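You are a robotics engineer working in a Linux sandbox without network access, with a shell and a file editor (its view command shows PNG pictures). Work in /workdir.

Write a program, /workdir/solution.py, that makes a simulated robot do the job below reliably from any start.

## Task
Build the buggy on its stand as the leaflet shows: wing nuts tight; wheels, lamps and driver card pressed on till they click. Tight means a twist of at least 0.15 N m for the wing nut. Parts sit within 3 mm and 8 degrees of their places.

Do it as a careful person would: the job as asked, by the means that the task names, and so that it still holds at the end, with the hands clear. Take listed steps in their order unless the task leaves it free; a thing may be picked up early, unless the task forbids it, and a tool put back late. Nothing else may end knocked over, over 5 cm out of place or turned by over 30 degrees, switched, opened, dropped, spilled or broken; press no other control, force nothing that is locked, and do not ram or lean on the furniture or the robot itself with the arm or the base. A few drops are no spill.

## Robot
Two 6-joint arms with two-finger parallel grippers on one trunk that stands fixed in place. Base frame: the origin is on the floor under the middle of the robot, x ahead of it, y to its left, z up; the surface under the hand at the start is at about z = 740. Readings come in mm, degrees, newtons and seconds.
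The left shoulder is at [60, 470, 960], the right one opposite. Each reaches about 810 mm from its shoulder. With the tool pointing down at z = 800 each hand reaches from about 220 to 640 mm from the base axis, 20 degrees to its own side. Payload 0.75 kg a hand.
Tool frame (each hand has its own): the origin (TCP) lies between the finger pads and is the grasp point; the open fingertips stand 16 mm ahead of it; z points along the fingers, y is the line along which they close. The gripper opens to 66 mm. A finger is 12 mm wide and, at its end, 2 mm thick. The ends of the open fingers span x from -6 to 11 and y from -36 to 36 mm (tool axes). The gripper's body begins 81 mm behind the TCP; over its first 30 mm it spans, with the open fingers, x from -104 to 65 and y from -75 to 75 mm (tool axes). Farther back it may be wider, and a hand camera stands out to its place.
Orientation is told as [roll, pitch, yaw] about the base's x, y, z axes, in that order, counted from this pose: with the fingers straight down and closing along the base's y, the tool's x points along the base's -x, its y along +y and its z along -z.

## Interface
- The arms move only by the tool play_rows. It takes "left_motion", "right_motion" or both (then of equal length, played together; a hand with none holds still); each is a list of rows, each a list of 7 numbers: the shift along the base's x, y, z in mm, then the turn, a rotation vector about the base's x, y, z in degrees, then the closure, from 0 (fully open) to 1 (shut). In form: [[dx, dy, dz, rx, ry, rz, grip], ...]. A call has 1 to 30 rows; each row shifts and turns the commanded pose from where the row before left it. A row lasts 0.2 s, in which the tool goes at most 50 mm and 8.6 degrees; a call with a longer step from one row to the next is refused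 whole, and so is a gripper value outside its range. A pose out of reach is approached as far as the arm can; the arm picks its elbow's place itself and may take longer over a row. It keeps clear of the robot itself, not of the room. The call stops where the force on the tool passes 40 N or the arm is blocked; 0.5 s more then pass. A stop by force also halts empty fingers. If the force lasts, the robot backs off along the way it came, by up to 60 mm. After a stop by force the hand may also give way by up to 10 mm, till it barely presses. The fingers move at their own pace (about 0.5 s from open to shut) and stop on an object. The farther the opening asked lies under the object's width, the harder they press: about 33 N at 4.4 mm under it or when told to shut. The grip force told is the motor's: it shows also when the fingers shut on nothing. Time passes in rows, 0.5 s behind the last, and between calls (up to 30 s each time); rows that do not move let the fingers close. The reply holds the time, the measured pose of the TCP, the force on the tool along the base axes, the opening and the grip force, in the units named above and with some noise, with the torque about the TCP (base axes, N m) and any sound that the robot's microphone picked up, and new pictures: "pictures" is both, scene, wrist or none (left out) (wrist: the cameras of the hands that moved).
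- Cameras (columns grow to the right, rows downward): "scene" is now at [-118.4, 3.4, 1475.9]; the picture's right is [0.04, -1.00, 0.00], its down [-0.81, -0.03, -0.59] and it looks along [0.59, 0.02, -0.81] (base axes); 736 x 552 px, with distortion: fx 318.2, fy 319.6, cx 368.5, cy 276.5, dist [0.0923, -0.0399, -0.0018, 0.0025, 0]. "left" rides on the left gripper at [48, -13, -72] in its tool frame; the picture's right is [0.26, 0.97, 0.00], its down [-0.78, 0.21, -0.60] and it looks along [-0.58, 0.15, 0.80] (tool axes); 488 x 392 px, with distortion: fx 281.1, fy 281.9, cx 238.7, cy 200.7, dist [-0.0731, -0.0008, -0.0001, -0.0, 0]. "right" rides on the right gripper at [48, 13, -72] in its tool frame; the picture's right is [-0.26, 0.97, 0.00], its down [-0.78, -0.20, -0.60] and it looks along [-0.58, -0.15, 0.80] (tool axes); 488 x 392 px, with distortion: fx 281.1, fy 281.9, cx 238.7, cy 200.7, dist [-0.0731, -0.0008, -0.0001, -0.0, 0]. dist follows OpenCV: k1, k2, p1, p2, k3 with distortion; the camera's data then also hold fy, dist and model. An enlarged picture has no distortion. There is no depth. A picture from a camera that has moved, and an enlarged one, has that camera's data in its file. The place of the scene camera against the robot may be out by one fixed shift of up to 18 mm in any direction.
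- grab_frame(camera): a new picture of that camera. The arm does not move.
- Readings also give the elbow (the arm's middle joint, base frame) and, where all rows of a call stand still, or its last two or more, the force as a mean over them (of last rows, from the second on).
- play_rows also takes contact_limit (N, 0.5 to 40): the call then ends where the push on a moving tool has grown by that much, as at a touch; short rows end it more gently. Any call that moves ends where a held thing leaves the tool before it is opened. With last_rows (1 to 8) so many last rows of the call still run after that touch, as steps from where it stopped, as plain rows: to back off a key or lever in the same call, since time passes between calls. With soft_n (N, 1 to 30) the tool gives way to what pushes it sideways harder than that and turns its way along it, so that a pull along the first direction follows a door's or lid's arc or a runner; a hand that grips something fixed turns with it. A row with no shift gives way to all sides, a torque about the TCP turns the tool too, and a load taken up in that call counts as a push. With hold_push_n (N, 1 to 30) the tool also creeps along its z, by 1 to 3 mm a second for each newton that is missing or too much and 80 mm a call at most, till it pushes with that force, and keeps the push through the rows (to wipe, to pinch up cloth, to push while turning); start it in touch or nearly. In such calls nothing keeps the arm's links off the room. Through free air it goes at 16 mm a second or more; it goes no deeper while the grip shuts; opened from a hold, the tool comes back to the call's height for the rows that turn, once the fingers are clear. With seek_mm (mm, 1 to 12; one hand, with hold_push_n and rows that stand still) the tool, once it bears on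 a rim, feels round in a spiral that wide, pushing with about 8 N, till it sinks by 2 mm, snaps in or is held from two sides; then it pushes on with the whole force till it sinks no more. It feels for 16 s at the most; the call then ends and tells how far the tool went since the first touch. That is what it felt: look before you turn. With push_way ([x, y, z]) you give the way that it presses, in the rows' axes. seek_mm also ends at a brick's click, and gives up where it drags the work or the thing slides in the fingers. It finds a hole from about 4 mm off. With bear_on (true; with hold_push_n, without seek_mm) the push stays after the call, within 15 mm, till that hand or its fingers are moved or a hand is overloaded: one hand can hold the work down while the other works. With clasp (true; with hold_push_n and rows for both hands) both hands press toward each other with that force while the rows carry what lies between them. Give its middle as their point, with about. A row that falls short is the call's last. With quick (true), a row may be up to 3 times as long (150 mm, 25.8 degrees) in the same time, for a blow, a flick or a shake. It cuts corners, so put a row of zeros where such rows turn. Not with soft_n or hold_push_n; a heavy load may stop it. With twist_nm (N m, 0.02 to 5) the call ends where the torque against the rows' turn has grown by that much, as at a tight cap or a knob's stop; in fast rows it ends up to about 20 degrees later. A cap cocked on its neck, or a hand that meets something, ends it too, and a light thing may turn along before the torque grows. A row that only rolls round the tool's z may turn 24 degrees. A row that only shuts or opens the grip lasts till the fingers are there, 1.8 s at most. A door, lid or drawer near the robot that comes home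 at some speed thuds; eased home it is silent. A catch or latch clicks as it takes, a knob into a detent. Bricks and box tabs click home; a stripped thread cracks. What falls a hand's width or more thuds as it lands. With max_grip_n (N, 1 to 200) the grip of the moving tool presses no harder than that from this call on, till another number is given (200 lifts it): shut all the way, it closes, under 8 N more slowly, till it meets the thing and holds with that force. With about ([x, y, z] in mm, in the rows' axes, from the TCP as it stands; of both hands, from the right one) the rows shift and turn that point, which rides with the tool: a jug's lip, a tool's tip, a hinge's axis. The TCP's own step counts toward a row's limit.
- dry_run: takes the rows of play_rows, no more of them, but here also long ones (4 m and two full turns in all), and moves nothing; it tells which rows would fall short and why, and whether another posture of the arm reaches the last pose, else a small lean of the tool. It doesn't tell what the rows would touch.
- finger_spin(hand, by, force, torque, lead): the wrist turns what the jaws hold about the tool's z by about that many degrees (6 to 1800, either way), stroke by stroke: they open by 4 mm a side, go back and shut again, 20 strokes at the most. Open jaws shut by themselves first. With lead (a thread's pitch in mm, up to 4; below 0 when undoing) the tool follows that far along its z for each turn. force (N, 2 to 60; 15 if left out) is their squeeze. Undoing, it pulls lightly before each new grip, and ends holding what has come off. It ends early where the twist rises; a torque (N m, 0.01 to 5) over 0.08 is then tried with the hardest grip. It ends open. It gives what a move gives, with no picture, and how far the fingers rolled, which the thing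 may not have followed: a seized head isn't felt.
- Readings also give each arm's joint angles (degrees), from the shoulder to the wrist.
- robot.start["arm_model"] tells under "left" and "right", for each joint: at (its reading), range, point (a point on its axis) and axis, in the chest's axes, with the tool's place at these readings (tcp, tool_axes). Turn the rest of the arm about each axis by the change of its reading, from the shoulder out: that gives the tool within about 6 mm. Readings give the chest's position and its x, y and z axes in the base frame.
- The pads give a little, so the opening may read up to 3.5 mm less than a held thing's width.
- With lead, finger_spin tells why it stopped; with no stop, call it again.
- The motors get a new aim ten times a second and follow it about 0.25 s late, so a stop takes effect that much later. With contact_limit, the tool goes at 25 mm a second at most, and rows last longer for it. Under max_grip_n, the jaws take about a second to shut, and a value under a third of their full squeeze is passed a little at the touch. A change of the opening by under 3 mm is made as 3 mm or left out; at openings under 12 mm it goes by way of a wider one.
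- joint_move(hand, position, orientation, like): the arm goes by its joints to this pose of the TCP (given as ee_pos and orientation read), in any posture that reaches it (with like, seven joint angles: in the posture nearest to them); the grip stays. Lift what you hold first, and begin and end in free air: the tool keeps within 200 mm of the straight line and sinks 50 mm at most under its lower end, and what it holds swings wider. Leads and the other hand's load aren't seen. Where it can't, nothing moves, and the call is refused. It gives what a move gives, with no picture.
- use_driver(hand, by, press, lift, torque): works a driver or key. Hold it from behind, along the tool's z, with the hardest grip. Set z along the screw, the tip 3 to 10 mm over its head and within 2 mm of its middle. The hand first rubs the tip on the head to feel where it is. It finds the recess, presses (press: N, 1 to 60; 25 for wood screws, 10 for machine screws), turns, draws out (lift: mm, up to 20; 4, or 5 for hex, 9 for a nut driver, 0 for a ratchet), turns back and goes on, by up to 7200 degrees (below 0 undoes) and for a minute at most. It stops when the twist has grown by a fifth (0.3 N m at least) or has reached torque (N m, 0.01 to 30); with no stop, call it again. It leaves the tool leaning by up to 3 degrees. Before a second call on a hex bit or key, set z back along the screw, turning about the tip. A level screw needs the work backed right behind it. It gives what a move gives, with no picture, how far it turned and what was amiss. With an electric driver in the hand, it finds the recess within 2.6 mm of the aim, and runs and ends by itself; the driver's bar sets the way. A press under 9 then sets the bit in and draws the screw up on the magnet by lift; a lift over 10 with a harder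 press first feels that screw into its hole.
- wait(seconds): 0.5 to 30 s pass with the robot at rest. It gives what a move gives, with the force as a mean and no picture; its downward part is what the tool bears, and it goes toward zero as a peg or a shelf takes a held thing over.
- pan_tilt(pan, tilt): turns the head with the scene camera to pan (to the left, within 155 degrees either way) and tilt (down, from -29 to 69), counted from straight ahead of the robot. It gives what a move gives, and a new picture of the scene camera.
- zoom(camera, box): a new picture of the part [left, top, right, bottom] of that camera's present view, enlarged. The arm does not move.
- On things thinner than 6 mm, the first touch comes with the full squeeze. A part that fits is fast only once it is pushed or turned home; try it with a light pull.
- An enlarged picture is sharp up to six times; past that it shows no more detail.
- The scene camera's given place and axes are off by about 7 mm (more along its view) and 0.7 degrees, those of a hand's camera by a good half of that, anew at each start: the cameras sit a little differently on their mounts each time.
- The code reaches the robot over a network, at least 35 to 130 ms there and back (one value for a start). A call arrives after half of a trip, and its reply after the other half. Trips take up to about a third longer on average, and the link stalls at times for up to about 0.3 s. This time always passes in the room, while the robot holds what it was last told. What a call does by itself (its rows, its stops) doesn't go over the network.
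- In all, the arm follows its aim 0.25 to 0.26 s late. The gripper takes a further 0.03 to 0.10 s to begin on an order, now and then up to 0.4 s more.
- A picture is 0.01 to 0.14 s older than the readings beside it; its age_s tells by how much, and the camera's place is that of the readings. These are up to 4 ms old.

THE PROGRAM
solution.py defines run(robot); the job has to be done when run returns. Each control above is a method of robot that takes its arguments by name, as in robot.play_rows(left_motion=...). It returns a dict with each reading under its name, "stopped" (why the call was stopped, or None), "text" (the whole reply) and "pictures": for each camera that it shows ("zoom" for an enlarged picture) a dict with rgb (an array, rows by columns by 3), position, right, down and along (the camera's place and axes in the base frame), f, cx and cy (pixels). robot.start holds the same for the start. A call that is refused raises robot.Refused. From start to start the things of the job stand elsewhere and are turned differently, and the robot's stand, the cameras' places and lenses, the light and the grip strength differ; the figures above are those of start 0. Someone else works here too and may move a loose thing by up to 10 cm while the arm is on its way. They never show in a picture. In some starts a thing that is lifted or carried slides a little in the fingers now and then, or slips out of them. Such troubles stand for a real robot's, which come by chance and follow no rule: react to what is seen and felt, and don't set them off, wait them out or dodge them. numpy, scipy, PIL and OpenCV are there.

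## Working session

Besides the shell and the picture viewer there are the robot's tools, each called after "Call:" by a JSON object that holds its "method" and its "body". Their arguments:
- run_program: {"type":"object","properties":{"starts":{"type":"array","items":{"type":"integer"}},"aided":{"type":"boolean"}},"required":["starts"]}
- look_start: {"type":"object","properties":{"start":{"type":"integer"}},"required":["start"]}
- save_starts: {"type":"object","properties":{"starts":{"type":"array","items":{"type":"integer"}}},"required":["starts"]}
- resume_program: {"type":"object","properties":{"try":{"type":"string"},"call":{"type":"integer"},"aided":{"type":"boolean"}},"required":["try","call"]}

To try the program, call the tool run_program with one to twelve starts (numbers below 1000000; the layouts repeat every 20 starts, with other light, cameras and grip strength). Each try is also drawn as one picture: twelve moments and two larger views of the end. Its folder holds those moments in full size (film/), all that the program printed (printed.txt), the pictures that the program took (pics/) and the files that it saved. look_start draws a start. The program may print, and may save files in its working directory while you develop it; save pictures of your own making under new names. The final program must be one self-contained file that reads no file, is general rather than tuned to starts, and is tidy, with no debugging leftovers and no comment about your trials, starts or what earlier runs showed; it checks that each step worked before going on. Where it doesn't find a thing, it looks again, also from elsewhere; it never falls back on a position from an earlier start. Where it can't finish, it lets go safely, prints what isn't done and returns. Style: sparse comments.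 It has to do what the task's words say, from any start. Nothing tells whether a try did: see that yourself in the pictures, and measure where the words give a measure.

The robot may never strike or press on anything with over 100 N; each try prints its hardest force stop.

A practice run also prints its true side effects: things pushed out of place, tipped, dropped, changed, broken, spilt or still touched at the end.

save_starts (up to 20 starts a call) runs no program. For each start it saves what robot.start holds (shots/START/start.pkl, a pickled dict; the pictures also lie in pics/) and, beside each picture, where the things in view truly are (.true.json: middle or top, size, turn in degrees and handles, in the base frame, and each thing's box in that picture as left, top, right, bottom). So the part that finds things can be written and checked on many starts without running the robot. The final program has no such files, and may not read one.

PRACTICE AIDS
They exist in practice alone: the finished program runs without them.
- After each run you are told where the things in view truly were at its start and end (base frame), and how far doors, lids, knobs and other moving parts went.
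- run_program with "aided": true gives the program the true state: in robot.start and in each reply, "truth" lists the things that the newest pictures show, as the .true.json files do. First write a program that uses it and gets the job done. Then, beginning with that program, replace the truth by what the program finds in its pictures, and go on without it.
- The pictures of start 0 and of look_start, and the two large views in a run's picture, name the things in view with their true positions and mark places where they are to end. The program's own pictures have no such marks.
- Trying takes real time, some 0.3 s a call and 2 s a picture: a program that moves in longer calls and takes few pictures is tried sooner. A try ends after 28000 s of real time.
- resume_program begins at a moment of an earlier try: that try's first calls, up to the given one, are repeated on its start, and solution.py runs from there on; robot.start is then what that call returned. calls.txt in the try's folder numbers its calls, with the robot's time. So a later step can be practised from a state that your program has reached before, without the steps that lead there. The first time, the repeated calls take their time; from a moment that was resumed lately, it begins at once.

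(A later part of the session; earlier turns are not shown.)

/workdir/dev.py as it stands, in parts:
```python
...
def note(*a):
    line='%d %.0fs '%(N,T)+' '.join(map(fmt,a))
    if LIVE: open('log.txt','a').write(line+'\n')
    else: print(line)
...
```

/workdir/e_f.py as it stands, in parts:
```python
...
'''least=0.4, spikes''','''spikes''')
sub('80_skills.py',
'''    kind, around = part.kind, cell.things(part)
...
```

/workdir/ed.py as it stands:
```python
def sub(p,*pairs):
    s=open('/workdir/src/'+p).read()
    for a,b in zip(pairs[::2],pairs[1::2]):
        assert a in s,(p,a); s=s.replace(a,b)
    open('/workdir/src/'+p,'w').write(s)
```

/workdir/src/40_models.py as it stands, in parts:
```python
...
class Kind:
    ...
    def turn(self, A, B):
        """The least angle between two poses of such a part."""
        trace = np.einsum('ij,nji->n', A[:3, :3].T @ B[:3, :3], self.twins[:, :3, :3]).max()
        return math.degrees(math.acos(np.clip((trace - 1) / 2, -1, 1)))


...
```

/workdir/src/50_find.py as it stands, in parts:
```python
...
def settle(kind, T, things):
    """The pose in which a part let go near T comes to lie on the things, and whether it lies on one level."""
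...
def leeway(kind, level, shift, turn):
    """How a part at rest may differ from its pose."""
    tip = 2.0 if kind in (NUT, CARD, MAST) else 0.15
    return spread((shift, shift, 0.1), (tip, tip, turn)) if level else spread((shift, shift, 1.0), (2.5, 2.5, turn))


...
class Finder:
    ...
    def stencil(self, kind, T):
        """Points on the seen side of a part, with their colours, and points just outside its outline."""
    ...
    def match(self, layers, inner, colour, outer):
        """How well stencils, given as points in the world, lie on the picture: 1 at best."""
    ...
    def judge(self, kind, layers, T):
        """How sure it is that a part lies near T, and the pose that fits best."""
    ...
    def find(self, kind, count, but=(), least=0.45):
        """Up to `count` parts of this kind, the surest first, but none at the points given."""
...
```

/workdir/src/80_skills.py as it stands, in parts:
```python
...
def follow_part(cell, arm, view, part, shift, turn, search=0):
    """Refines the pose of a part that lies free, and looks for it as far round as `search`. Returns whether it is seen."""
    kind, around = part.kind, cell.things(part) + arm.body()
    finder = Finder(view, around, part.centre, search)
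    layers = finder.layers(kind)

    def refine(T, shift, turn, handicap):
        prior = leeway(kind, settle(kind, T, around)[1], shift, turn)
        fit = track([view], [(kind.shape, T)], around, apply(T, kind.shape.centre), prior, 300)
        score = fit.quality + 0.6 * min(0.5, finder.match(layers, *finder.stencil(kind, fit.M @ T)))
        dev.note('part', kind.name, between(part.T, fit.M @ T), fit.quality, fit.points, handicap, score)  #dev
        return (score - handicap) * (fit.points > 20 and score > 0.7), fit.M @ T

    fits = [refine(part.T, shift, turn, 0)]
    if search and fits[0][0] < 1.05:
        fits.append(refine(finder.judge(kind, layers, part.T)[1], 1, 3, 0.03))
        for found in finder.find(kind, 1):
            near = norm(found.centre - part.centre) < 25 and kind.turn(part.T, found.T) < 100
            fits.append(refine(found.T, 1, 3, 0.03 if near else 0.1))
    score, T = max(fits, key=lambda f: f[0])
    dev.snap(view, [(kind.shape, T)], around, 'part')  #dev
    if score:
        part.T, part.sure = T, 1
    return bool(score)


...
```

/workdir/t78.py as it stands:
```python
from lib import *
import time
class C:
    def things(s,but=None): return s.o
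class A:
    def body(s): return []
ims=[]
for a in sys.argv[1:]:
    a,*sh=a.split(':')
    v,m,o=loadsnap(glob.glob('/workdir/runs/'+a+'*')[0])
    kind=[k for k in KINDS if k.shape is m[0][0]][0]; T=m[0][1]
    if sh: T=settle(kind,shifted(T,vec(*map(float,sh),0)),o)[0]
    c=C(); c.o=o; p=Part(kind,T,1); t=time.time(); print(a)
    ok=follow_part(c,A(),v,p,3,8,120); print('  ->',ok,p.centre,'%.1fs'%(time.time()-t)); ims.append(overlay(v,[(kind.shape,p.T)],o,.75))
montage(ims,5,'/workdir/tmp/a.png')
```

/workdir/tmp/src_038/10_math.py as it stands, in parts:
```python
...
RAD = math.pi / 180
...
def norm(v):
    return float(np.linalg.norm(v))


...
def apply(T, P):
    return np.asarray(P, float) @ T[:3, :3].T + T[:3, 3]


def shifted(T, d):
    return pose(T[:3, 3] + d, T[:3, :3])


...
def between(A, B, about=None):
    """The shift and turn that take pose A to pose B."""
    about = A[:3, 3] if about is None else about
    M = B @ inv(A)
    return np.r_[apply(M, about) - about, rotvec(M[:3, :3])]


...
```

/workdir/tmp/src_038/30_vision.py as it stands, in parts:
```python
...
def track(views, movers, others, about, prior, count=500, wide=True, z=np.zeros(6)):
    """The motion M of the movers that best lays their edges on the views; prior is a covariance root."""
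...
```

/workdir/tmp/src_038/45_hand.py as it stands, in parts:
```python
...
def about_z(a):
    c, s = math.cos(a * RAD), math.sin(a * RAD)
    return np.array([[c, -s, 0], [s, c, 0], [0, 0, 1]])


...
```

```bash
cd /workdir; cat src/75_cell.py; cat build.py
```

```text
# ---------------------------------------------------------------- the workplace

KINDS = [MOTOR, WHEEL, BAR, CARD, LAMP, MAST, BATTERY, BUMPER, NUT]


class Cell:
    """The robot, and what is known of the things before it."""

    def __init__(self, robot):
        self.robot, self.bearings, self.chassis, self.table = robot, None, ON_STAND, np.eye(4)
        self.parts, self.seats, self.clicks = [], make_seats(), 0
        self.failures, self.ghosts, self.landmark, self.rng = [], [], None, np.random.default_rng(0)
        self.arms = [Arm(self, 'left', 1), Arm(self, 'right', -1)]
        for arm in self.arms:
            arm.hear(robot.start)
            arm.calibrate(robot.start['pictures'][arm.name])

    def call(self, name, **args):
        try:
            reply = getattr(self.robot, name)(**args)
        except self.robot.Refused as refusal:
            dev.count(None)  #dev
            raise Trouble(f'{name} was refused: {refusal}')
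        dev.count(reply)  #dev
        self.clicks += any(word in str(reply.get('heard')) for word in ('snap', 'click'))
        if 'left_ee_pos' in reply:
            self.reply = reply  #dev
            for arm in self.arms:
                arm.hear(reply)
                if reply['stopped']:
                    # Any stop makes both arms aim at where they are.
                    arm.aim, arm.synced, arm.braced = arm.read, False, None
        return reply

    def other(self, arm):
        return self.arms[arm is self.arms[0]]

    def fixed(self):
        return [(BOARD, np.eye(4)), (CHASSIS, self.chassis)]

    def things(self, but=None):
        held = [but] + [arm.part for arm in self.arms]
        return self.fixed() + [(p.kind.shape, p.T) for p in self.parts if p not in held] + [(TABLE_TOP, self.table)]

    def obstacles(self, but=None):
        return self.things(but) + [(ROOM, self.table), (TRUNK, inv(self.bearings.board()))]

    def loose(self, kind):
        return [p for p in self.parts if p.kind is kind and not p.seat]

    def overview(self):
        """A sharp view of the whole board from the head, with both arms out of the way."""
        for arm in self.arms:
            if not arm.parked:
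                arm.park()
        for pan, tilt in ((3, 48), (-8, 42), (12, 54)):
            pic = self.call('pan_tilt', pan=pan, tilt=tilt)['pictures']['scene']
            whole = View(pic)
            board = mat_pose(whole)
            if board is not None:
                break
        else:
            raise Trouble('the mat is not to be seen')
        rows = (-225 + np.clip(self.table[0, 3], 0, 35), -9), (215 + max(self.table[0, 3] - 50, 0), 90)
        uv = whole.project(apply(board, [(x, y, z) for x, z in rows for y in (-560, 580)]))[0]
        lo, hi = np.maximum(uv.min(0), 0), np.minimum(uv.max(0), (whole.w, whole.h))
        size = vec(4 / 3, 1) * max(hi[1] - lo[1], (hi[0] - lo[0]) / 3.8)
        boxes = [np.r_[x, lo[1], x + size[0], min(lo[1] + size[1], whole.h)] for x in np.linspace(lo[0], hi[0] - size[0], 3)]
        view = mosaic([self.call('zoom', camera='scene', box=[int(n) for n in b])['pictures']['zoom'] for b in boxes])
        camera, view.T = view.T, inv(board) @ view.T
        for prior in (spread(6, (0.8, 0.8, 0.6)), spread(2, 0.3)):
            view.T = inv(track([view], self.fixed(), [], vec(0, 0, 0), prior, 900).M) @ view.T
        self.notice(camera @ inv(view.T))
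        return view

    def notice(self, board):
        """Takes in where the head sees the board, which may have slid since it last did."""
        if self.bearings is None:
            self.bearings = Bearings(board)
        elif norm(between(self.landmark[0], board) * (1, 1, 0, 0, 0, 4)) > 4:
            dev.note('BOARD SLID', between(self.landmark[0], board))  #dev
            self.bearings.shift(board @ inv(self.landmark[0]) @ self.landmark[1])
            behind = motion(between(np.eye(4), inv(board) @ self.landmark[0]) * (1, 1, 0, 0, 0, 1), vec(0, 0, 0))
            self.table = behind @ self.table
            for part in self.parts:
                if (abs(part.centre[:2]) > MAT).any():
                    part.T = behind @ part.T
        self.landmark = board, self.bearings.board()

    def slid(self, shift):
        self.landmark = self.landmark[0], self.bearings.board()
        self.notice(self.landmark[0] @ pose(shift))

    def lacking(self, kind):
        return sum(s.kind is kind and not s.part for s in self.seats) - len(self.loose(kind))

    def perched(self, part):
        """Whether a part is thought to lie on the chassis, where the head cannot tell it."""
        over = (abs(apply(inv(self.chassis), part.centre)[:2]) < CHASSIS.hi[:2]).all()
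        return over and all(norm(part.centre - p) > 12 for kind, p in self.ghosts if kind is part.kind)

    def survey(self):
        """Finds the loose parts anew."""
        view = self.overview()
        before, self.parts = self.parts, [p for p in self.parts if p.seat or self.perched(p)]
        finder = Finder(view, self.things(), vec(0, 0, 0), 750)
        for kind in filter(self.lacking, KINDS):
            ghosts = [p for k, p in self.ghosts if k is kind]
            found = finder.find(kind, self.lacking(kind), ghosts)
            if 0 < len(found) < self.lacking(kind):
                found += finder.find(kind, self.lacking(kind) - len(found), ghosts)
            # A part that the head does not see well may still lie where a hand saw it.
            ranked = [(p.sure, p) for p in found] + [(Part.SURE * (p.sure == 1), p) for p in before if p.kind is kind and not p.seat]
            for _, part in sorted(ranked, key=lambda r: -r[0]):
                if self.lacking(kind) and all(norm(part.centre - p) > 12 for p in ghosts + [p.centre for p in self.parts]):
                    self.parts.append(part)
        dev.note('survey', [(n, round(s, 2)) for n, s in getattr(finder, 'last', [])], 'LACKING', [k.name for k in KINDS if self.lacking(k)])  #dev
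        dev.snap(view, self.things()[2:], self.fixed(), 'survey')  #dev

    def sweep(self):
        """Looks over the board with the hands' cameras for the parts that the head does not see well."""
        for part in [p for p in self.parts if not p.seat and p.sure < Part.SURE]:
            if not inspect(self, self.arms, part):
                self.parts.remove(part)
        for arm in self.arms[::-1]:
            for x, y in ((-150, 150), (-150, 390), (60, 440), (90, 220), (-20, 300), (120, 40)):
                point = vec(x, y * arm.side, 0) + self.rng.uniform(-25, 25, 3) * (1, 1, 0)
                T = self.vantage(arm, point, 250)[0] if any(map(self.lacking, KINDS)) else None
                if T is not None:
                    arm.travel(T)
                    view = arm.look()
                    finder = Finder(view, self.things() + arm.body(), point, 190)
                    for kind in filter(self.lacking, KINDS):
                        for part in finder.find(kind, self.lacking(kind), least=0.55):
                            self.parts += [part] * follow_part(self, arm, view, part, 1, 3)
                    dev.note('sweep', point, [(n, round(s, 2)) for n, s in getattr(finder, 'last', [])])  #dev
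                    dev.snap(view, self.things()[2:], self.fixed() + arm.body(), 'sweep')  #dev
        if any(map(self.lacking, KINDS)):
            self.ghosts = []

    def vantage(self, arm, point, far):
        """An easy tool pose from which the hand's camera sees a point at that distance, and its cost."""
        towards = point - inv(arm.board)[:3] @ vec(60, 470 * arm.side, 960, 1)
        bearing, sight = math.atan2(towards[1], towards[0]) / RAD, unit(TIP + Z * 25 - arm.mount[:3, 3])
        found = []
        for yaw in (bearing, bearing - 45, bearing + 45):
            for lean in (0, 15, 30, 45, 60):
                for roll in (0, 45, -45, 90, -90, 160):
                    R = about_z(yaw) @ about_y(-lean) @ DOWN @ about_z(roll)
                    T = pose(point - R @ (arm.mount[:3, 3] + sight * far), R)
                    found.append((float(strain(arm, T)) + norm(between(arm.tool, T)[3:]) / 150, len(found), T))
        for cost, _, T in sorted(found):
            if np.isfinite(cost) and hand_room(T, WIDE, self.obstacles(), 0, 20) > 15:
                return T, cost
        return None, np.inf

    def orient(self, arm):
        """Lets an arm find its bearings by the chassis."""
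        for far in (260, 200, 320):
            T = self.vantage(arm, apply(self.chassis, vec(-40, 0, 0)), far)[0]
            if T is not None:
                arm.travel(T)
                if arm.look().sure and arm.look().sure:
                    return
        raise Trouble(f'the {arm.name} hand does not see the chassis')
import glob,sys,json,re
final='final' in sys.argv
cfg={}
for a in sys.argv[1:]:
    if '=' in a:
        k,v=a.split('=',1); cfg[k]=int(v) if v.lstrip('-').isdigit() else v
json.dump(cfg,open('/workdir/cfg.json','w'))
src='\n\n'.join(open(f).read() for f in sorted(glob.glob('/workdir/src/*.py')))
if final:
    src=''.join(l for l in src.splitlines(True) if not l.rstrip().endswith('#dev'))
    assert 'dev.' not in src
else:
    src="import sys; sys.path.insert(0,'/workdir'); import dev\n"+src
    if 'exp' in cfg: src+='\n'+open('/workdir/'+cfg['exp']).read()
open('/workdir/solution.py','w').write(src); compile(src,'solution.py','exec'); print('built',cfg,len(src.splitlines()))
```

```bash
cd /workdir; cat > tmp/e1.py <<'EOF'
from ed import sub
sub('80_skills.py', '''    def refine(T, shift, turn, handicap):
        prior = leeway(kind, settle(kind, T, around)[1], shift, turn)
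        fit = track([view], [(kind.shape, T)], around, apply(T, kind.shape.centre), prior, 300)
        score = fit.quality + 0.6 * min(0.5, finder.match(layers, *finder.stencil(kind, fit.M @ T)))
        dev.note('part', kind.name, between(part.T, fit.M @ T), fit.quality, fit.points, handicap, score)  #dev
        return (score - handicap) * (fit.points > 20 and score > 0.7), fit.M @ T

    fits = [refine(part.T, shift, turn, 0)]
    if search and fits[0][0] < 1.05:
        fits.append(refine(finder.judge(kind, layers, part.T)[1], 1, 3, 0.03))
        for found in finder.find(kind, 1):
            near = norm(found.centre - part.centre) < 25 and kind.turn(part.T, found.T) < 100
            fits.append(refine(found.T, 1, 3, 0.03 if near else 0.1))
''', '''    def flat(T):
        return max(R[2, :3] @ T[2, :3] for R in kind.rests) > math.cos(5 * RAD)

    def refine(T, shift, turn, handicap):
        prior = leeway(kind, flat(T), shift, turn)
        fit = track([view], [(kind.shape, T)], around, apply(T, kind.shape.centre), prior, 300)
        score = fit.quality + 0.6 * min(0.5, finder.match(layers, *finder.stencil(kind, fit.M @ T)))
        dev.note('part', kind.name, between(part.T, fit.M @ T), fit.quality, fit.points, handicap, flat(T), score)  #dev
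        return (score - handicap) * (fit.points > 20 and score > 0.72), fit.M @ T

    fits = [refine(part.T, shift, turn, 0)]
    if search and fits[0][0] < 0.85:
        fits += [refine(shifted(part.T, about_z(yaw) @ X * 8), shift, turn, 0.03) for yaw in range(0, 360, 60)]
    if search and max(f[0] for f in fits) < 1.05:
        for T in [finder.judge(kind, layers, part.T)[1]] + [found.T for found in finder.find(kind, 1)]:
            near = norm(apply(T, kind.shape.centre) - part.centre) < 25 and kind.turn(part.T, T) < 100
            fits.append(refine(T, 1, 3, (0.03 if near else 0.1) + 0.12 * (flat(part.T) and not flat(T))))
''')
EOF
PYTHONPATH=. python tmp/e1.py; cat r; cat src/10_math.py | head -40; python build.py bad=1 tries=7 cap=4200; ./r t78.py 038_start78/dbg/{0863:10:0,0865:9:0,0020,0064,0891,0901,0904,0906} 038_start51/dbg/{0653,0655}
```

```text
#!/bin/bash
cd /workdir; OMP_NUM_THREADS=1 PYTHONPATH=/workdir:$PYTHONPATH exec python "$@"
import math

import cv2
import numpy as np
from scipy.optimize import linprog, nnls
from scipy.spatial.transform import Rotation

X, Y, Z = np.eye(3)
RAD = math.pi / 180
DOWN = np.diag([-1.0, 1.0, -1.0])


def vec(*a):
    return np.array(a, float)


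def norm(v):
    return float(np.linalg.norm(v))


def unit(v):
    return v / max(norm(v), 1e-12)


def rot(v):
    return cv2.Rodrigues(np.asarray(v, float) * RAD)[0]


def rotvec(R):
    v = vec(R[2, 1] - R[1, 2], R[0, 2] - R[2, 0], R[1, 0] - R[0, 1])
    a = math.atan2(norm(v), R[0, 0] + R[1, 1] + R[2, 2] - 1)
    return unit(v) * a / RAD if a < 3 else Rotation.from_matrix(R).as_rotvec(degrees=True)


def angle(a, b):
    return math.degrees(math.acos(min(1.0, max(-1.0, float(unit(a) @ unit(b))))))


def pose(p=(0, 0, 0), R=None):
    T = np.eye(4)
built {'bad': 1, 'tries': 7, 'cap': 4200} 2608
038_start78/dbg/0863
0 0s part battery [-10.0 -0.2 -0.0 -0.0 0.1 -0.3] 0.44 154.38 0 True 0.52
0 0s part battery [7.3 0.6 -0.0 -0.2 -0.1 -1.4] 0.58 169.83 0.03 True 0.84
0 0s part battery [7.3 0.6 -0.0 -0.2 -0.1 -1.5] 0.58 169.83 0.03 True 0.84
0 0s part battery [-10.6 10.0 -0.0 0.0 -0.1 1.0] 0.36 131.21 0.03 True 0.44
0 0s part battery [-10.0 -0.0 -0.0 -0.0 0.0 -0.2] 0.44 154.32 0.03 True 0.53
0 0s part battery [-9.0 -9.5 -0.0 0.0 -0.0 1.5] 0.37 176.91 0.03 True 0.46
0 0s part battery [7.3 0.6 -0.0 -0.2 -0.1 -1.4] 0.59 168.83 0.03 True 0.84
0 0s part battery [7.9 -0.2 3.5 2.8 -19.9 -5.2] 0.46 160.65 0.15 False 0.57
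0 0s part battery [13.5 -23.2 17.0 -23.7 105.2 127.9] 0.59 116.40 0.15 False 0.89
  -> True [  60.86 -357.21   23.83] 1.1s
038_start78/dbg/0865
0 0s part battery [-4.4 2.2 -0.0 -0.1 -0.0 -3.6] 0.58 183.85 0 True 0.67
0 0s part battery [8.4 1.8 0.0 -0.1 -0.0 -2.8] 0.45 160.60 0.03 True 0.67
0 0s part battery [-4.4 2.1 -0.0 -0.1 0.0 -3.7] 0.56 178.32 0.03 True 0.66
0 0s part battery [-4.4 2.2 -0.0 -0.1 0.0 -3.6] 0.58 184.85 0.03 True 0.67
0 0s part battery [-4.4 -2.0 0.0 0.0 0.0 -3.6] 0.55 192.44 0.03 True 0.64
0 0s part battery [-4.5 -7.7 -0.0 -0.0 -0.0 -3.4] 0.51 199.44 0.03 True 0.62
0 0s part battery [-4.5 -7.7 -0.0 -0.0 -0.0 -3.4] 0.51 197.97 0.03 True 0.62
0 0s part battery [3.4 1.5 1.9 6.6 -10.4 -3.8] 0.56 193.84 0.15 False 0.66
0 0s part battery [8.4 -21.3 24.2 -15.2 117.2 102.8] 0.50 135.64 0.15 False 0.73
  -> True [  66.75 -356.48   22.02] 1.0s
038_start78/dbg/0020
0 0s part battery [7.8 -0.8 0.2 1.7 -0.5 -0.7] 0.37 72.06 0 False 0.60
0 0s part battery [8.1 -0.3 -0.1 -0.3 0.1 -1.8] 0.37 74.64 0.03 False 0.59
0 0s part battery [0.6 1.3 -0.2 0.5 -0.3 -7.6] 0.24 72.06 0.03 False 0.44
0 0s part battery [-2.7 -1.7 0.3 1.5 0.4 2.9] 0.33 78.70 0.03 False 0.52
0 0s part battery [-13.1 -2.6 -0.0 0.2 0.6 4.2] 0.30 80.53 0.03 False 0.47
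0 0s part battery [-6.2 -2.6 -0.3 -3.0 -0.4 3.8] 0.33 79.06 0.03 False 0.51
0 0s part battery [7.9 -1.4 -0.7 -3.0 -1.0 -0.8] 0.49 80.53 0.03 False 0.71
0 0s part battery [14.4 -2.0 -22.2 8.7 -8.1 -6.7] 0.40 74.53 0.03 True 0.66
0 0s part battery [47.3 -92.9 -22.2 3.1 -12.4 -72.7] 0.00 0 0.10 True 0.16
  -> False [ -80.31 -205.05   32.36] 0.9s
038_start78/dbg/0064
0 0s part battery [8.4 1.1 -0.3 -5.6 0.5 -6.4] 0.42 75.17 0 False 0.64
0 0s part battery [8.8 -0.2 0.1 0.6 1.3 -6.1] 0.45 75.59 0.03 False 0.68
0 0s part battery [8.4 1.2 -0.4 -6.0 0.4 -6.5] 0.43 74.17 0.03 False 0.64
0 0s part battery [-5.5 -1.7 0.4 0.7 0.7 2.8] 0.34 78.70 0.03 False 0.52
0 0s part battery [-10.2 -2.7 -0.2 0.2 -0.1 4.4] 0.32 81.23 0.03 False 0.51
0 0s part battery [-7.5 -18.4 0.3 0.7 -0.3 1.9] 0.66 83.06 0.03 False 0.70
0 0s part battery [8.0 -4.6 0.4 3.5 1.6 0.7] 0.47 75.00 0.03 False 0.71
0 0s part battery [15.2 -0.4 -3.1 -5.5 -8.4 -3.5] 0.28 86.23 0.03 False 0.45
0 0s part battery [50.8 -93.6 -22.0 2.7 -12.3 -74.0] 0.00 0 0.10 True 0.15
  -> False [ -79.76 -205.09   32.15] 0.8s
038_start78/dbg/0891
0 0s part driver card [-0.2 0.1 0.0 0.1 -1.2 0.3] 0.49 131.92 0 True 0.59
0 0s part driver card [11.3 -4.9 -0.1 -0.3 0.9 7.7] 0.63 115.38 0.03 True 0.73
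0 0s part driver card [3.9 2.8 0.8 2.2 -1.0 11.9] 0.43 115.65 0.03 True 0.53
0 0s part driver card [-0.2 0.1 0.1 0.3 -1.0 0.3] 0.49 131.92 0.03 True 0.60
0 0s part driver card [-9.0 -0.2 0.4 1.6 -8.9 0.4] 0.66 128.56 0.03 True 0.73
0 0s part driver card [-0.2 0.1 0.0 0.2 -1.3 0.2] 0.49 131.65 0.03 True 0.59
0 0s part driver card [4.0 -6.1 -0.3 -1.6 5.8 8.8] 0.55 142.29 0.03 True 0.69
0 0s part driver card [2.2 -16.2 22.5 28.3 -2.1 6.3] 0.47 195.88 0.15 False 0.62
  -> True [  78.71 -354.35    6.62] 0.9s
038_start78/dbg/0901
0 0s part driver card [0.0 0.1 0.0 -0.9 0.1 0.1] 0.50 220.39 0 True 0.73
0 0s part driver card [9.3 0.2 0.6 0.7 -1.7 2.3] 0.41 183.25 0.03 True 0.53
0 0s part driver card [0.1 0.4 0.1 3.6 -0.9 0.7] 0.49 221.13 0.03 True 0.70
0 0s part driver card [-8.7 1.7 -1.3 5.7 2.6 0.9] 0.55 212.42 0.03 True 0.71
0 0s part driver card [-8.7 1.5 -2.4 5.1 6.0 0.5] 0.55 214.48 0.03 True 0.74
0 0s part driver card [-8.7 1.0 -3.0 5.4 7.5 -0.3] 0.56 214.48 0.03 True 0.71
0 0s part driver card [0.0 -0.0 0.3 -1.1 -0.8 -0.3] 0.49 204.21 0.03 True 0.72
0 0s part driver card [-1.0 -7.2 6.1 25.4 -10.5 -3.9] 0.43 198.50 0.15 False 0.63
0 0s part driver card [0.0 -0.1 0.5 -1.0 -1.3 -0.5] 0.50 202.66 0.03 True 0.74
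  -> True [  82.43 -344.12   10.18] 1.0s
038_start78/dbg/0904
0 0s part driver card [0.1 0.0 0.9 -0.4 -2.5 -0.1] 0.44 184.21 0 True 0.63
0 0s part driver card [12.3 -2.9 -1.2 1.2 3.3 -0.8] 0.39 181.84 0.03 True 0.49
0 0s part driver card [0.8 0.1 2.2 -1.0 -6.3 0.5] 0.43 185.65 0.03 True 0.60
0 0s part driver card [-8.7 1.8 -0.7 -3.0 2.6 -0.7] 0.51 196.56 0.03 True 0.69
0 0s part driver card [-8.8 1.8 -0.9 -2.8 3.0 -0.7] 0.51 197.86 0.03 True 0.71
0 0s part driver card [-9.4 -1.5 -1.4 6.5 2.7 -0.7] 0.38 169.36 0.03 True 0.51
0 0s part driver card [12.0 -3.4 -0.1 -12.4 2.6 -3.7] 0.38 174.98 0.03 True 0.49
0 0s part driver card [-14.9 -2.2 10.7 11.2 -4.6 0.3] 0.49 173.44 0.15 False 0.62
  -> False [  85.34 -346.2     7.9 ] 0.9s
038_start78/dbg/0906
0 0s part driver card [-0.2 0.1 0.8 -0.3 -1.5 0.0] 0.49 222.76 0 False 0.70
0 0s part driver card [-0.0 0.1 0.3 -1.8 -1.1 -0.4] 0.49 223.47 0.03 False 0.69
0 0s part driver card [-0.2 0.0 1.4 1.0 -2.1 0.3] 0.49 229.29 0.03 False 0.69
0 0s part driver card [-0.4 0.0 2.0 -0.4 -2.2 -0.1] 0.50 239.12 0.03 False 0.71
0 0s part driver card [-7.8 1.4 -3.8 2.0 0.7 0.5] 0.54 197.60 0.03 False 0.70
0 0s part driver card [-7.7 0.5 -4.4 3.2 -0.9 -1.3] 0.52 189.13 0.03 False 0.66
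0 0s part driver card [0.2 -0.0 -1.0 -2.0 -0.1 -0.6] 0.49 219.17 0.03 False 0.68
0 0s part driver card [-4.6 -6.7 14.8 13.0 -14.3 -1.7] 0.32 247.22 0.03 False 0.50
  -> False [  85.41 -345.52    6.33] 0.9s
038_start51/dbg/0653
0 0s part bumper [-0.6 -2.1 -0.0 0.0 -0.0 -0.2] 0.47 81.17 0 True 0.65
0 0s part bumper [2.1 1.8 0.0 -0.0 -0.0 3.5] 0.35 80.93 0.03 True 0.52
0 0s part bumper [1.2 -0.1 -0.0 0.0 0.0 1.8] 0.40 77.35 0.03 True 0.59
0 0s part bumper [-1.9 -1.8 0.0 0.0 -0.0 2.3] 0.50 85.11 0.03 True 0.67
0 0s part bumper [-3.1 -2.1 -0.0 0.1 -0.0 3.2] 0.54 85.02 0.03 True 0.69
0 0s part bumper [-3.0 -2.1 -0.0 0.1 -0.0 3.0] 0.51 84.71 0.03 True 0.67
0 0s part bumper [1.2 -0.1 -0.0 0.0 0.0 1.9] 0.39 77.55 0.03 True 0.58
0 0s part bumper [0.8 9.1 -0.0 0.0 0.0 -1.2] 0.31 85.45 0.03 True 0.52
0 0s part bumper [-43.0 -5.2 7.9 -72.3 25.1 133.1] 0.00 0 0.10 True 0.23
  -> False [185.69 399.97   1.03] 1.3s
038_start51/dbg/0655
0 0s part bumper [-2.9 -0.5 -0.0 0.0 -0.0 3.7] 0.42 99.25 0 True 0.61
0 0s part bumper [2.3 -1.5 -0.0 0.0 -0.0 3.7] 0.38 92.17 0.03 True 0.58
0 0s part bumper [2.3 -0.9 -0.0 0.0 -0.0 3.7] 0.39 91.67 0.03 True 0.60
0 0s part bumper [-1.3 -0.2 -0.0 0.0 -0.0 0.8] 0.36 100.13 0.03 True 0.59
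0 0s part bumper [-3.7 -0.4 -0.0 0.0 0.0 2.3] 0.37 110.06 0.03 True 0.55
0 0s part bumper [2.4 -0.0 0.0 -0.0 -0.0 3.6] 0.41 92.41 0.03 True 0.63
0 0s part bumper [2.4 -0.0 0.0 -0.0 -0.0 3.6] 0.42 89.22 0.03 True 0.64
0 0s part bumper [2.4 0.1 0.0 0.0 0.0 3.7] 0.42 89.20 0.03 True 0.64
0 0s part bumper [1.9 4.9 -4.0 -51.7 3.8 -168.8] 0.56 149.41 0.03 True 0.78
  -> True [187.   403.39  -2.97] 1.2s
```

View /workdir/tmp/a.png

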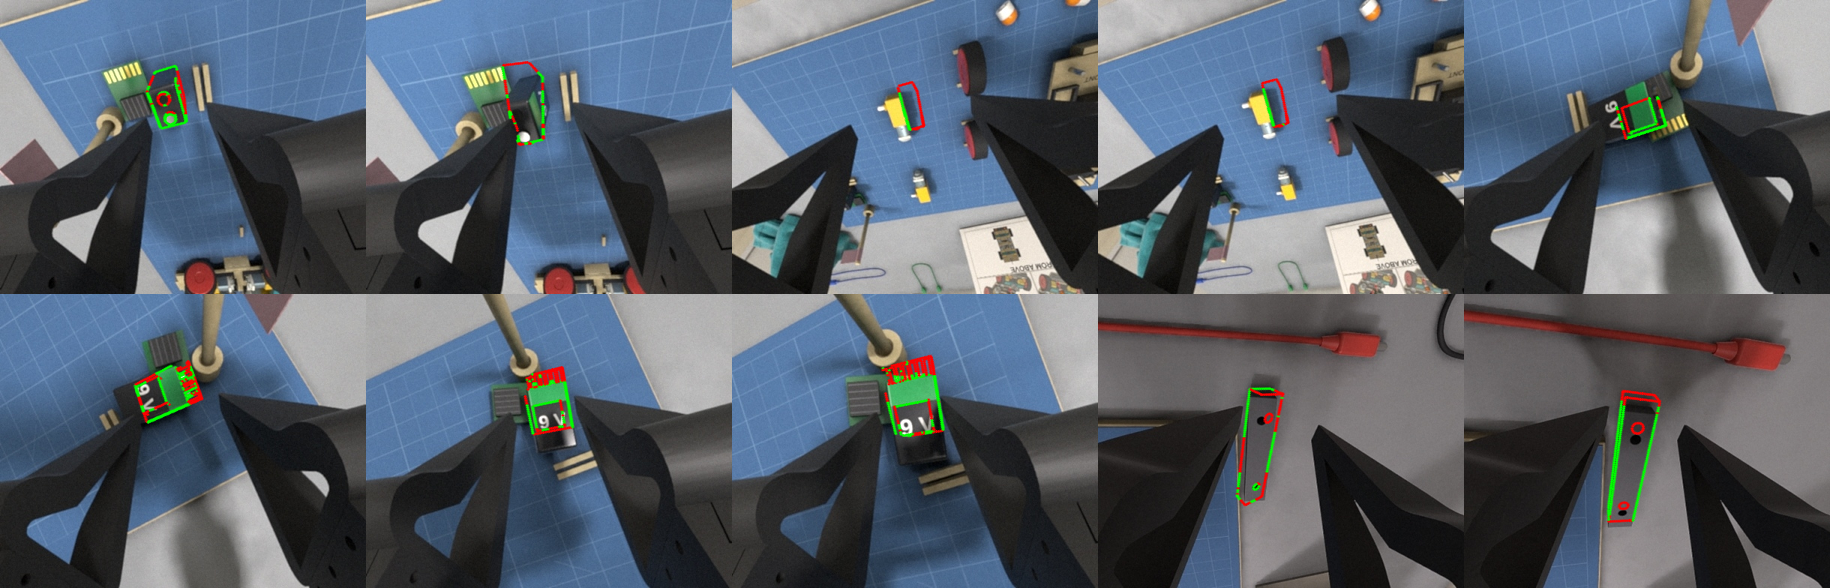

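```bash
cd /workdir; cat > tmp/e1.py <<'EOF'
from ed import sub
sub('80_skills.py', '''        return (score - handicap) * (fit.points > 20 and score > 0.72), fit.M @ T
''', '''        return (score - handicap) * (fit.points > 20), fit.M @ T
''', '''            fits.append(refine(T, 1, 3, (0.03 if near else 0.1) + 0.12 * (flat(part.T) and not flat(T))))
''', '''            handicap = (0.03 if near else 0.1) + 0.12 * (flat(part.T) and not flat(T))
            fits += [refine(T, size, 3 * size, handicap) for size in (1, 3)]
''', '''    if score:
        part.T, part.sure = T, 1
    return bool(score)
''', '''    if score > 0.7:
        part.T, part.sure = T, 1
    return score > 0.7
''')
EOF
PYTHONPATH=. python tmp/e1.py; python build.py bad=1 tries=7 cap=4200; ./r t78.py 038_start78/dbg/{0863:10:0,0865:9:0,0020,0064,0891,0901,0904,0906} 038_start51/dbg/{0653,0655} | grep -vE "^0 0s" ; ./r t78.py 038_start51/dbg/{0653,0655}; sed -n 95,205p src/30_vision.py
```

```text
built {'bad': 1, 'tries': 7, 'cap': 4200} 2609
038_start78/dbg/0863
  -> True [  60.86 -357.21   23.83] 1.0s
038_start78/dbg/0865
  -> False [  54.13 -358.59   23.85] 0.9s
038_start78/dbg/0020
  -> False [ -80.31 -205.05   32.36] 0.8s
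038_start78/dbg/0064
  -> False [ -79.76 -205.09   32.15] 0.8s
038_start78/dbg/0891
  -> True [  78.71 -354.35    6.62] 0.9s
038_start78/dbg/0901
  -> True [  82.43 -344.12   10.18] 1.0s
038_start78/dbg/0904
  -> False [  85.34 -346.2     7.9 ] 0.8s
038_start78/dbg/0906
  -> False [  85.41 -345.52    6.33] 0.9s
038_start51/dbg/0653
  -> False [185.69 399.97   1.03] 1.3s
038_start51/dbg/0655
  -> True [186.7  396.26  -2.96] 1.2s
038_start51/dbg/0653
0 0s part bumper [-0.6 -2.1 -0.0 0.0 -0.0 -0.2] 0.47 81.17 0 True 0.65
0 0s part bumper [2.1 1.8 0.0 -0.0 -0.0 3.5] 0.35 80.93 0.03 True 0.52
0 0s part bumper [1.2 -0.1 -0.0 0.0 0.0 1.8] 0.40 77.35 0.03 True 0.59
0 0s part bumper [-1.9 -1.8 0.0 0.0 -0.0 2.3] 0.50 85.11 0.03 True 0.67
0 0s part bumper [-3.1 -2.1 -0.0 0.1 -0.0 3.2] 0.54 85.02 0.03 True 0.69
0 0s part bumper [-3.0 -2.1 -0.0 0.1 -0.0 3.0] 0.51 84.71 0.03 True 0.67
0 0s part bumper [1.2 -0.1 -0.0 0.0 0.0 1.9] 0.39 77.55 0.03 True 0.58
0 0s part bumper [0.8 9.1 -0.0 0.0 0.0 -1.2] 0.31 85.45 0.03 True 0.52
0 0s part bumper [1.2 -0.0 -0.0 0.1 0.0 1.9] 0.40 77.52 0.03 True 0.58
0 0s part bumper [-43.0 -5.2 7.9 -72.3 25.1 133.1] 0.00 0 0.10 True 0.23
0 0s part bumper [-43.0 -5.2 7.9 -72.3 25.1 133.1] 0.00 0 0.10 True 0.23
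  -> False [185.69 399.97   1.03] 1.6s
038_start51/dbg/0655
0 0s part bumper [-2.9 -0.5 -0.0 0.0 -0.0 3.7] 0.42 99.25 0 True 0.61
0 0s part bumper [2.3 -1.5 -0.0 0.0 -0.0 3.7] 0.38 92.17 0.03 True 0.58
0 0s part bumper [2.3 -0.9 -0.0 0.0 -0.0 3.7] 0.39 91.67 0.03 True 0.60
0 0s part bumper [-1.3 -0.2 -0.0 0.0 -0.0 0.8] 0.36 100.13 0.03 True 0.59
0 0s part bumper [-3.7 -0.4 -0.0 0.0 0.0 2.3] 0.37 110.06 0.03 True 0.55
0 0s part bumper [2.4 -0.0 0.0 -0.0 -0.0 3.6] 0.41 92.41 0.03 True 0.63
0 0s part bumper [2.4 -0.0 0.0 -0.0 -0.0 3.6] 0.42 89.22 0.03 True 0.64
0 0s part bumper [2.4 0.1 0.0 0.0 0.0 3.7] 0.42 89.20 0.03 True 0.64
0 0s part bumper [2.3 -1.3 -0.0 0.1 0.0 3.7] 0.39 90.74 0.03 True 0.59
0 0s part bumper [1.9 4.9 -4.0 -51.7 3.8 -168.8] 0.56 149.41 0.03 True 0.78
0 0s part bumper [1.6 -2.3 -4.0 -51.6 3.8 -168.8] 0.98 139.35 0.03 True 1.20
  -> True [186.7  396.26  -2.96] 1.5s
        self.P, self.uv, self.normal, self.line = P[keep], uv[keep], normal[keep], line[keep]
        self.owner, self.edge, self.part = E[keep, 8].astype(int), E[keep, 9].astype(int), part[keep]
        self.reach = reach
        self.shiny = shiny[keep]
        strength[keep] = np.where(self.shiny, np.where(who[n:2 * n] == who[2 * n:], 0.4, 0.55)[keep], strength[keep])
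        self.weight = E[keep, 6] * np.where(self.line, 0.8, np.minimum(1, strength[keep] / 0.55) ** 2)
        self.rate(tangent[keep], expect[keep], strength[keep], depth[keep])

    def rate(self, tangent, expect, strength, depth):
        steps = np.arange(-self.reach - 4, self.reach + 5)
        grid = self.uv[:, None] + steps[:, None] * self.normal[:, None]
        rgb = sum(self.view.sample(grid + t * tangent[:, None]) for t in (-1.5, 0, 1.5)) / 3 + BLACK
        way = expect / np.maximum(strength, 1e-6)[:, None]
        log = np.log(rgb)
        jump = (log[:, 6:-2] - log[:, 2:-6]) @ TONE.T
        good = np.einsum('nsc,nc->ns', jump, way)
        size = np.linalg.norm(jump, axis=2) + 1e-6
        score = np.minimum(1, np.maximum(good, 0) / np.clip(0.45 * strength, 0.1, 0.5)[:, None]) * (good / size) ** 2
        mix = (way @ TONE)[:, None] / (rgb[:, 6:-2] + rgb[:, 2:-6])
        d = rgb[:, 2:] - rgb[:, :-2]
        left, mid, right = [(d[:, 2 + j:d.shape[1] - 4 + j] * mix).sum(2) for j in range(3)]
        if self.shiny.any():
            # Bare metal may look bright or dark.
            score[self.shiny] = np.minimum(1, size[self.shiny] / 0.4)
            slope = np.linalg.norm((d / (rgb[:, 2:] + rgb[:, :-2]) ** 0.5)[self.shiny] @ TONE.T, axis=2)
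            left[self.shiny], mid[self.shiny], right[self.shiny] = [slope[:, 2 + j:slope.shape[1] - 4 + j] for j in range(3)]
        if self.line.any():
            grey = log[self.line] @ vec(0.45, 0.4, 0.15)
            m = grey.shape[1]
            wide = (self.view.f / depth[self.line] > 3)[:, None]
            rise = np.where(wide, grey[:, 4:-4] - np.maximum(grey[:, :-8], grey[:, 8:]),
                            grey[:, 4:-4] - np.maximum(grey[:, 2:-6], grey[:, 6:-2]))
            score[self.line] = np.clip((rise - 0.008) / 0.04, 0, 1)
            left[self.line], mid[self.line], right[self.line] = [grey[:, 3 + j:m - 5 + j] for j in range(3)]
        peak = (mid >= left) & (mid > right) & self.view.inside(grid[:, 4:-4], 1)
        self.score = np.where(peak, score, 0).astype(np.float32)
        self.offset = steps[4:-4] + np.clip(0.5 * (right - left) / np.maximum(2 * mid - left - right, 1e-9), -0.5, 0.5)

    def slopes(self):
        """Sideways picture motion of each point, in pixels for a shift along the world's axes."""
        v = self.view
        Q = (self.P - v.T[:3, 3]) @ v.T[:3, :3]
        return np.c_[self.normal, -(self.normal * Q[:, :2]).sum(1) / Q[:, 2]] * (v.f / Q[:, 2:]) @ v.T[:3, :3].T

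    def jacobian(self, about):
        g = self.slopes()
        return np.c_[g, np.cross(self.P - about, g) * RAD]


def search(score, weight, J, start, rng):
    """The best of many guesses z (in prior deviations) for edges that move by J (z - start)."""
    reach = score.shape[1] // 2
    rows = np.arange(len(J))[:, None] * (2 * reach + 3)
    scale = np.sqrt((J ** 2).sum(1) @ weight / weight.sum())
    best, size = start[None], np.eye(6)
    _, sv, vt = np.linalg.svd(J * np.sqrt(weight / weight.sum())[:, None], full_matrices=False)
    for blur, guesses in ((max(scale / 4, 1.5), 1500), (max(scale / 8, 1.2), 900), (max(scale / 16, 1.0), 900), (1.0, 600)):
        k = np.exp(-0.5 * (np.arange(-reach, reach + 1)[:, None] - np.arange(-reach, reach + 1)) ** 2 / blur ** 2)
        soft = np.minimum(score @ k.astype(np.float32), 1)
        soft = np.pad((soft - soft.mean(1, keepdims=True)) * weight[:, None].astype(np.float32), ((0, 0), (1, 1))).ravel()
        for _ in range(2):
            z = np.r_[best, best[rng.integers(len(best), size=guesses)] + rng.normal(size=(guesses, 6)) @ size]
            at = np.clip(np.rint(J @ (z - start).T), -reach - 1, reach + 1).astype(int) + reach + 1
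            value = soft[rows + at].sum(0) / weight.sum() - 0.004 * (z ** 2).sum(1)
            best = z[np.argsort(-value)[:12]]
            size = np.minimum(0.7, 0.8 * blur / np.maximum(sv, 1e-9))[:, None] * vt
    return best[0]


class Fit:
    def __init__(self, M, quality=0.0, points=0, cov=None):
        self.M, self.quality, self.points, self.cov = M, quality, points, cov


def track(views, movers, others, about, prior, count=500, wide=True, z=np.zeros(6)):
    """The motion M of the movers that best lays their edges on the views; prior is a covariance root."""
    rng = np.random.default_rng(0)
    fit = Fit(np.eye(4), cov=prior @ prior.T)
    for stage in range(0 if wide else 1, 3):
        d = prior @ z
        M = motion(d, about)
        moved = [(s, M @ T) for s, T in movers]
        reach = 6
        if stage == 0:
            eye = views[0].T[:3, 3]
            far = max(40.0, min(norm(apply(T, s.centre) - eye) for s, T in movers))
            arm = min(max(norm(apply(T, s.centre) - about) + s.radius for s, T in movers), far)
            sway = np.abs(prior[:3]).max() + np.abs(prior[3:]).max() * RAD * arm
            reach = int(np.clip(3 * sway * max(v.f for v in views) / far, 8, 90))
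        found = [e for e in (Edges(v, moved, others, reach, count) for v in views) if e.n]
        if sum(e.n for e in found) < 12:
            return fit
        J = np.concatenate([e.jacobian(about + d[:3]) for e in found]) @ prior
        score, offset, weight = [np.concatenate([getattr(e, k) for e in found]) for k in ('score', 'offset', 'weight')]
        start = z.copy()
        if stage == 0:
            z = search(score, weight, J, start, rng)
        rows = np.arange(len(J))
        for width in ((3.0, 2.0, 1.5), (2.5, 1.5, 1.0, 1.0), (1.2, 0.9, 0.8))[stage]:
            miss = offset - (J @ (z - start))[:, None]
            pull = score * np.exp(-0.5 * (miss / width) ** 2)
            pick = pull.argmax(1)
            w = pull[rows, pick] * weight
            # Errors of neighbouring points are alike, so many points count as few.
            w = w * min(1.0, 60 / max(w.sum(), 1e-6)) / 0.6 ** 2
            H = J.T @ (J * w[:, None]) + np.eye(6)
            z = z + np.linalg.solve(H, J.T @ (w * miss[rows, pick]) - z)
        met = (score * np.exp(-0.5 * (miss / 1.5) ** 2)).max(1)
        fit = Fit(motion(prior @ z, about), float(met @ weight / weight.sum()), float(weight.sum()),
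                  prior @ np.linalg.inv(H) @ prior.T)
    return fit
```

```bash
cd /workdir; cat t17.py | head -50; cat t19.py | head -30
```

```text
from lib import *
import time,sys,json
ORDER=[(MOTOR,4),(WHEEL,4),(BAR,2),(CARD,1),(LAMP,2),(MAST,1),(BATTERY,1),(BUMPER,1),(NUT,2)]
def scene(s):
    d=glob.glob(f'runs/00[45]_start{s}/pics')[0]
    TB=mat_pose(View(loadpic(d+'/002_scene.png')))
    v=mosaic([loadpic(d+f'/00{k}_zoom.png') for k in(3,4,5)]); T0=v.T.copy(); v.T=inv(TB)@v.T
    known=[(BOARD,np.eye(4)),(CHASSIS,ON_STAND),(TABLE_TOP,np.eye(4))]
    for pr in(spread(6,(.8,.8,.6)),spread(2,.3)):
        f=track([v],known,[],vec(0,0,0),pr,900); v.T=inv(f.M)@v.T
    return v,known,T0@inv(v.T),f.quality
if __name__=='__main__':
  ims=[];out=pickle.load(open('tmp/found.pkl','rb')) if os.path.exists('tmp/found.pkl') else {}
  for s in map(int,sys.argv[1:]):
    t=time.time(); v,known,TB,q=scene(s); t1=time.time(); F=Finder(v,known,vec(0,0,0),750); t2=time.time(); parts=[]
    for k,n in ORDER:
        f=F.find(k,n)
        if 0<len(f)<n: f+=F.find(k,n-len(f))
        parts+=[(k,p.T) for p in f]
    print(s,TB[:3,3].round(),rotvec(TB[:3,:3]).round(1),round(q,2),len(parts),'t %.1f %.1f %.1f'%(t1-t,t2-t1,time.time()-t2),' '.join('%s%d'%(n[:2] if n!='wing nut' else 'nu',100*x) for n,x in F.last))
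    out=pickle.load(open('tmp/found.pkl','rb')); out[s]=(TB,[(k.name,T) for k,T in parts]); pickle.dump(out,open('tmp/found.pkl','wb'))
    uv=v.project(np.array([[x,y,z] for x,z in((-220,0),(200,60)) for y in(-450,450)]))[0]; a=np.maximum(uv.min(0),0).astype(int); b=uv.max(0).astype(int)
    ims.append(overlay(v,[(k.shape,T) for k,T in parts],known,count=900)[a[1]:b[1],a[0]:b[0]])
    if len(sys.argv)==2: ims.append(cv2.resize(np.dstack([np.uint8(np.clip(F.usual*128,0,255))]*3),(v.w,v.h))[a[1]:b[1],a[0]:b[0]])
  montage(ims,1 if len(ims)<4 else 2,'tmp/a.png',w=1500 if len(ims)<4 else 980)
# compare found parts with the truth
from lib import *
import json
out=pickle.load(open('tmp/found.pkl','rb')); K={k.name:k for k in(MOTOR,WHEEL,BAR,CARD,LAMP,MAST,BATTERY,BUMPER,NUT)}
CXY=[(470,50),(470,50),(470,150),(520,50),(470,0),(470,100),(570,100),(470,100),(520,0),(470,0),(470,0),(470,50),(420,50),(520,0),(520,0),(470,0),(470,100),(420,50),(520,100),(470,50)]
if __name__=='__main__':
  for s,(TB,parts) in sorted(out.items()):
    th=json.load(open(f'shots/{s}/pics/000_scene.true.json'))['things']; o=vec(CXY[s][0]-5,CXY[s][1],749); bad=[]
    for t in th:
        c=vec(*t['centre'])-o; cand=[(norm(apply(T,K[n].shape.centre)-c),n,T) for n,T in parts if n.split()[-1] in t['name']]
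        if not cand: 
            if 'chassis' not in t['name']: bad.append(t['name']+' missing')
            continue
        e,n,T=min(cand,key=lambda x:x[0])
        if e>3.5: bad.append('%s %.0f'%(n,e))
    for n,T in parts:
        if n=='wheel' and T[1,1]*np.sign(T[1,3])<.99: bad.append('wheel dir %.2f'%(T[1,1]*np.sign(T[1,3])))
        if n=='motor' and T[1,1]*np.sign(T[1,3])<.99: bad.append('motor dir')
    print(s,len(parts),bad)
```

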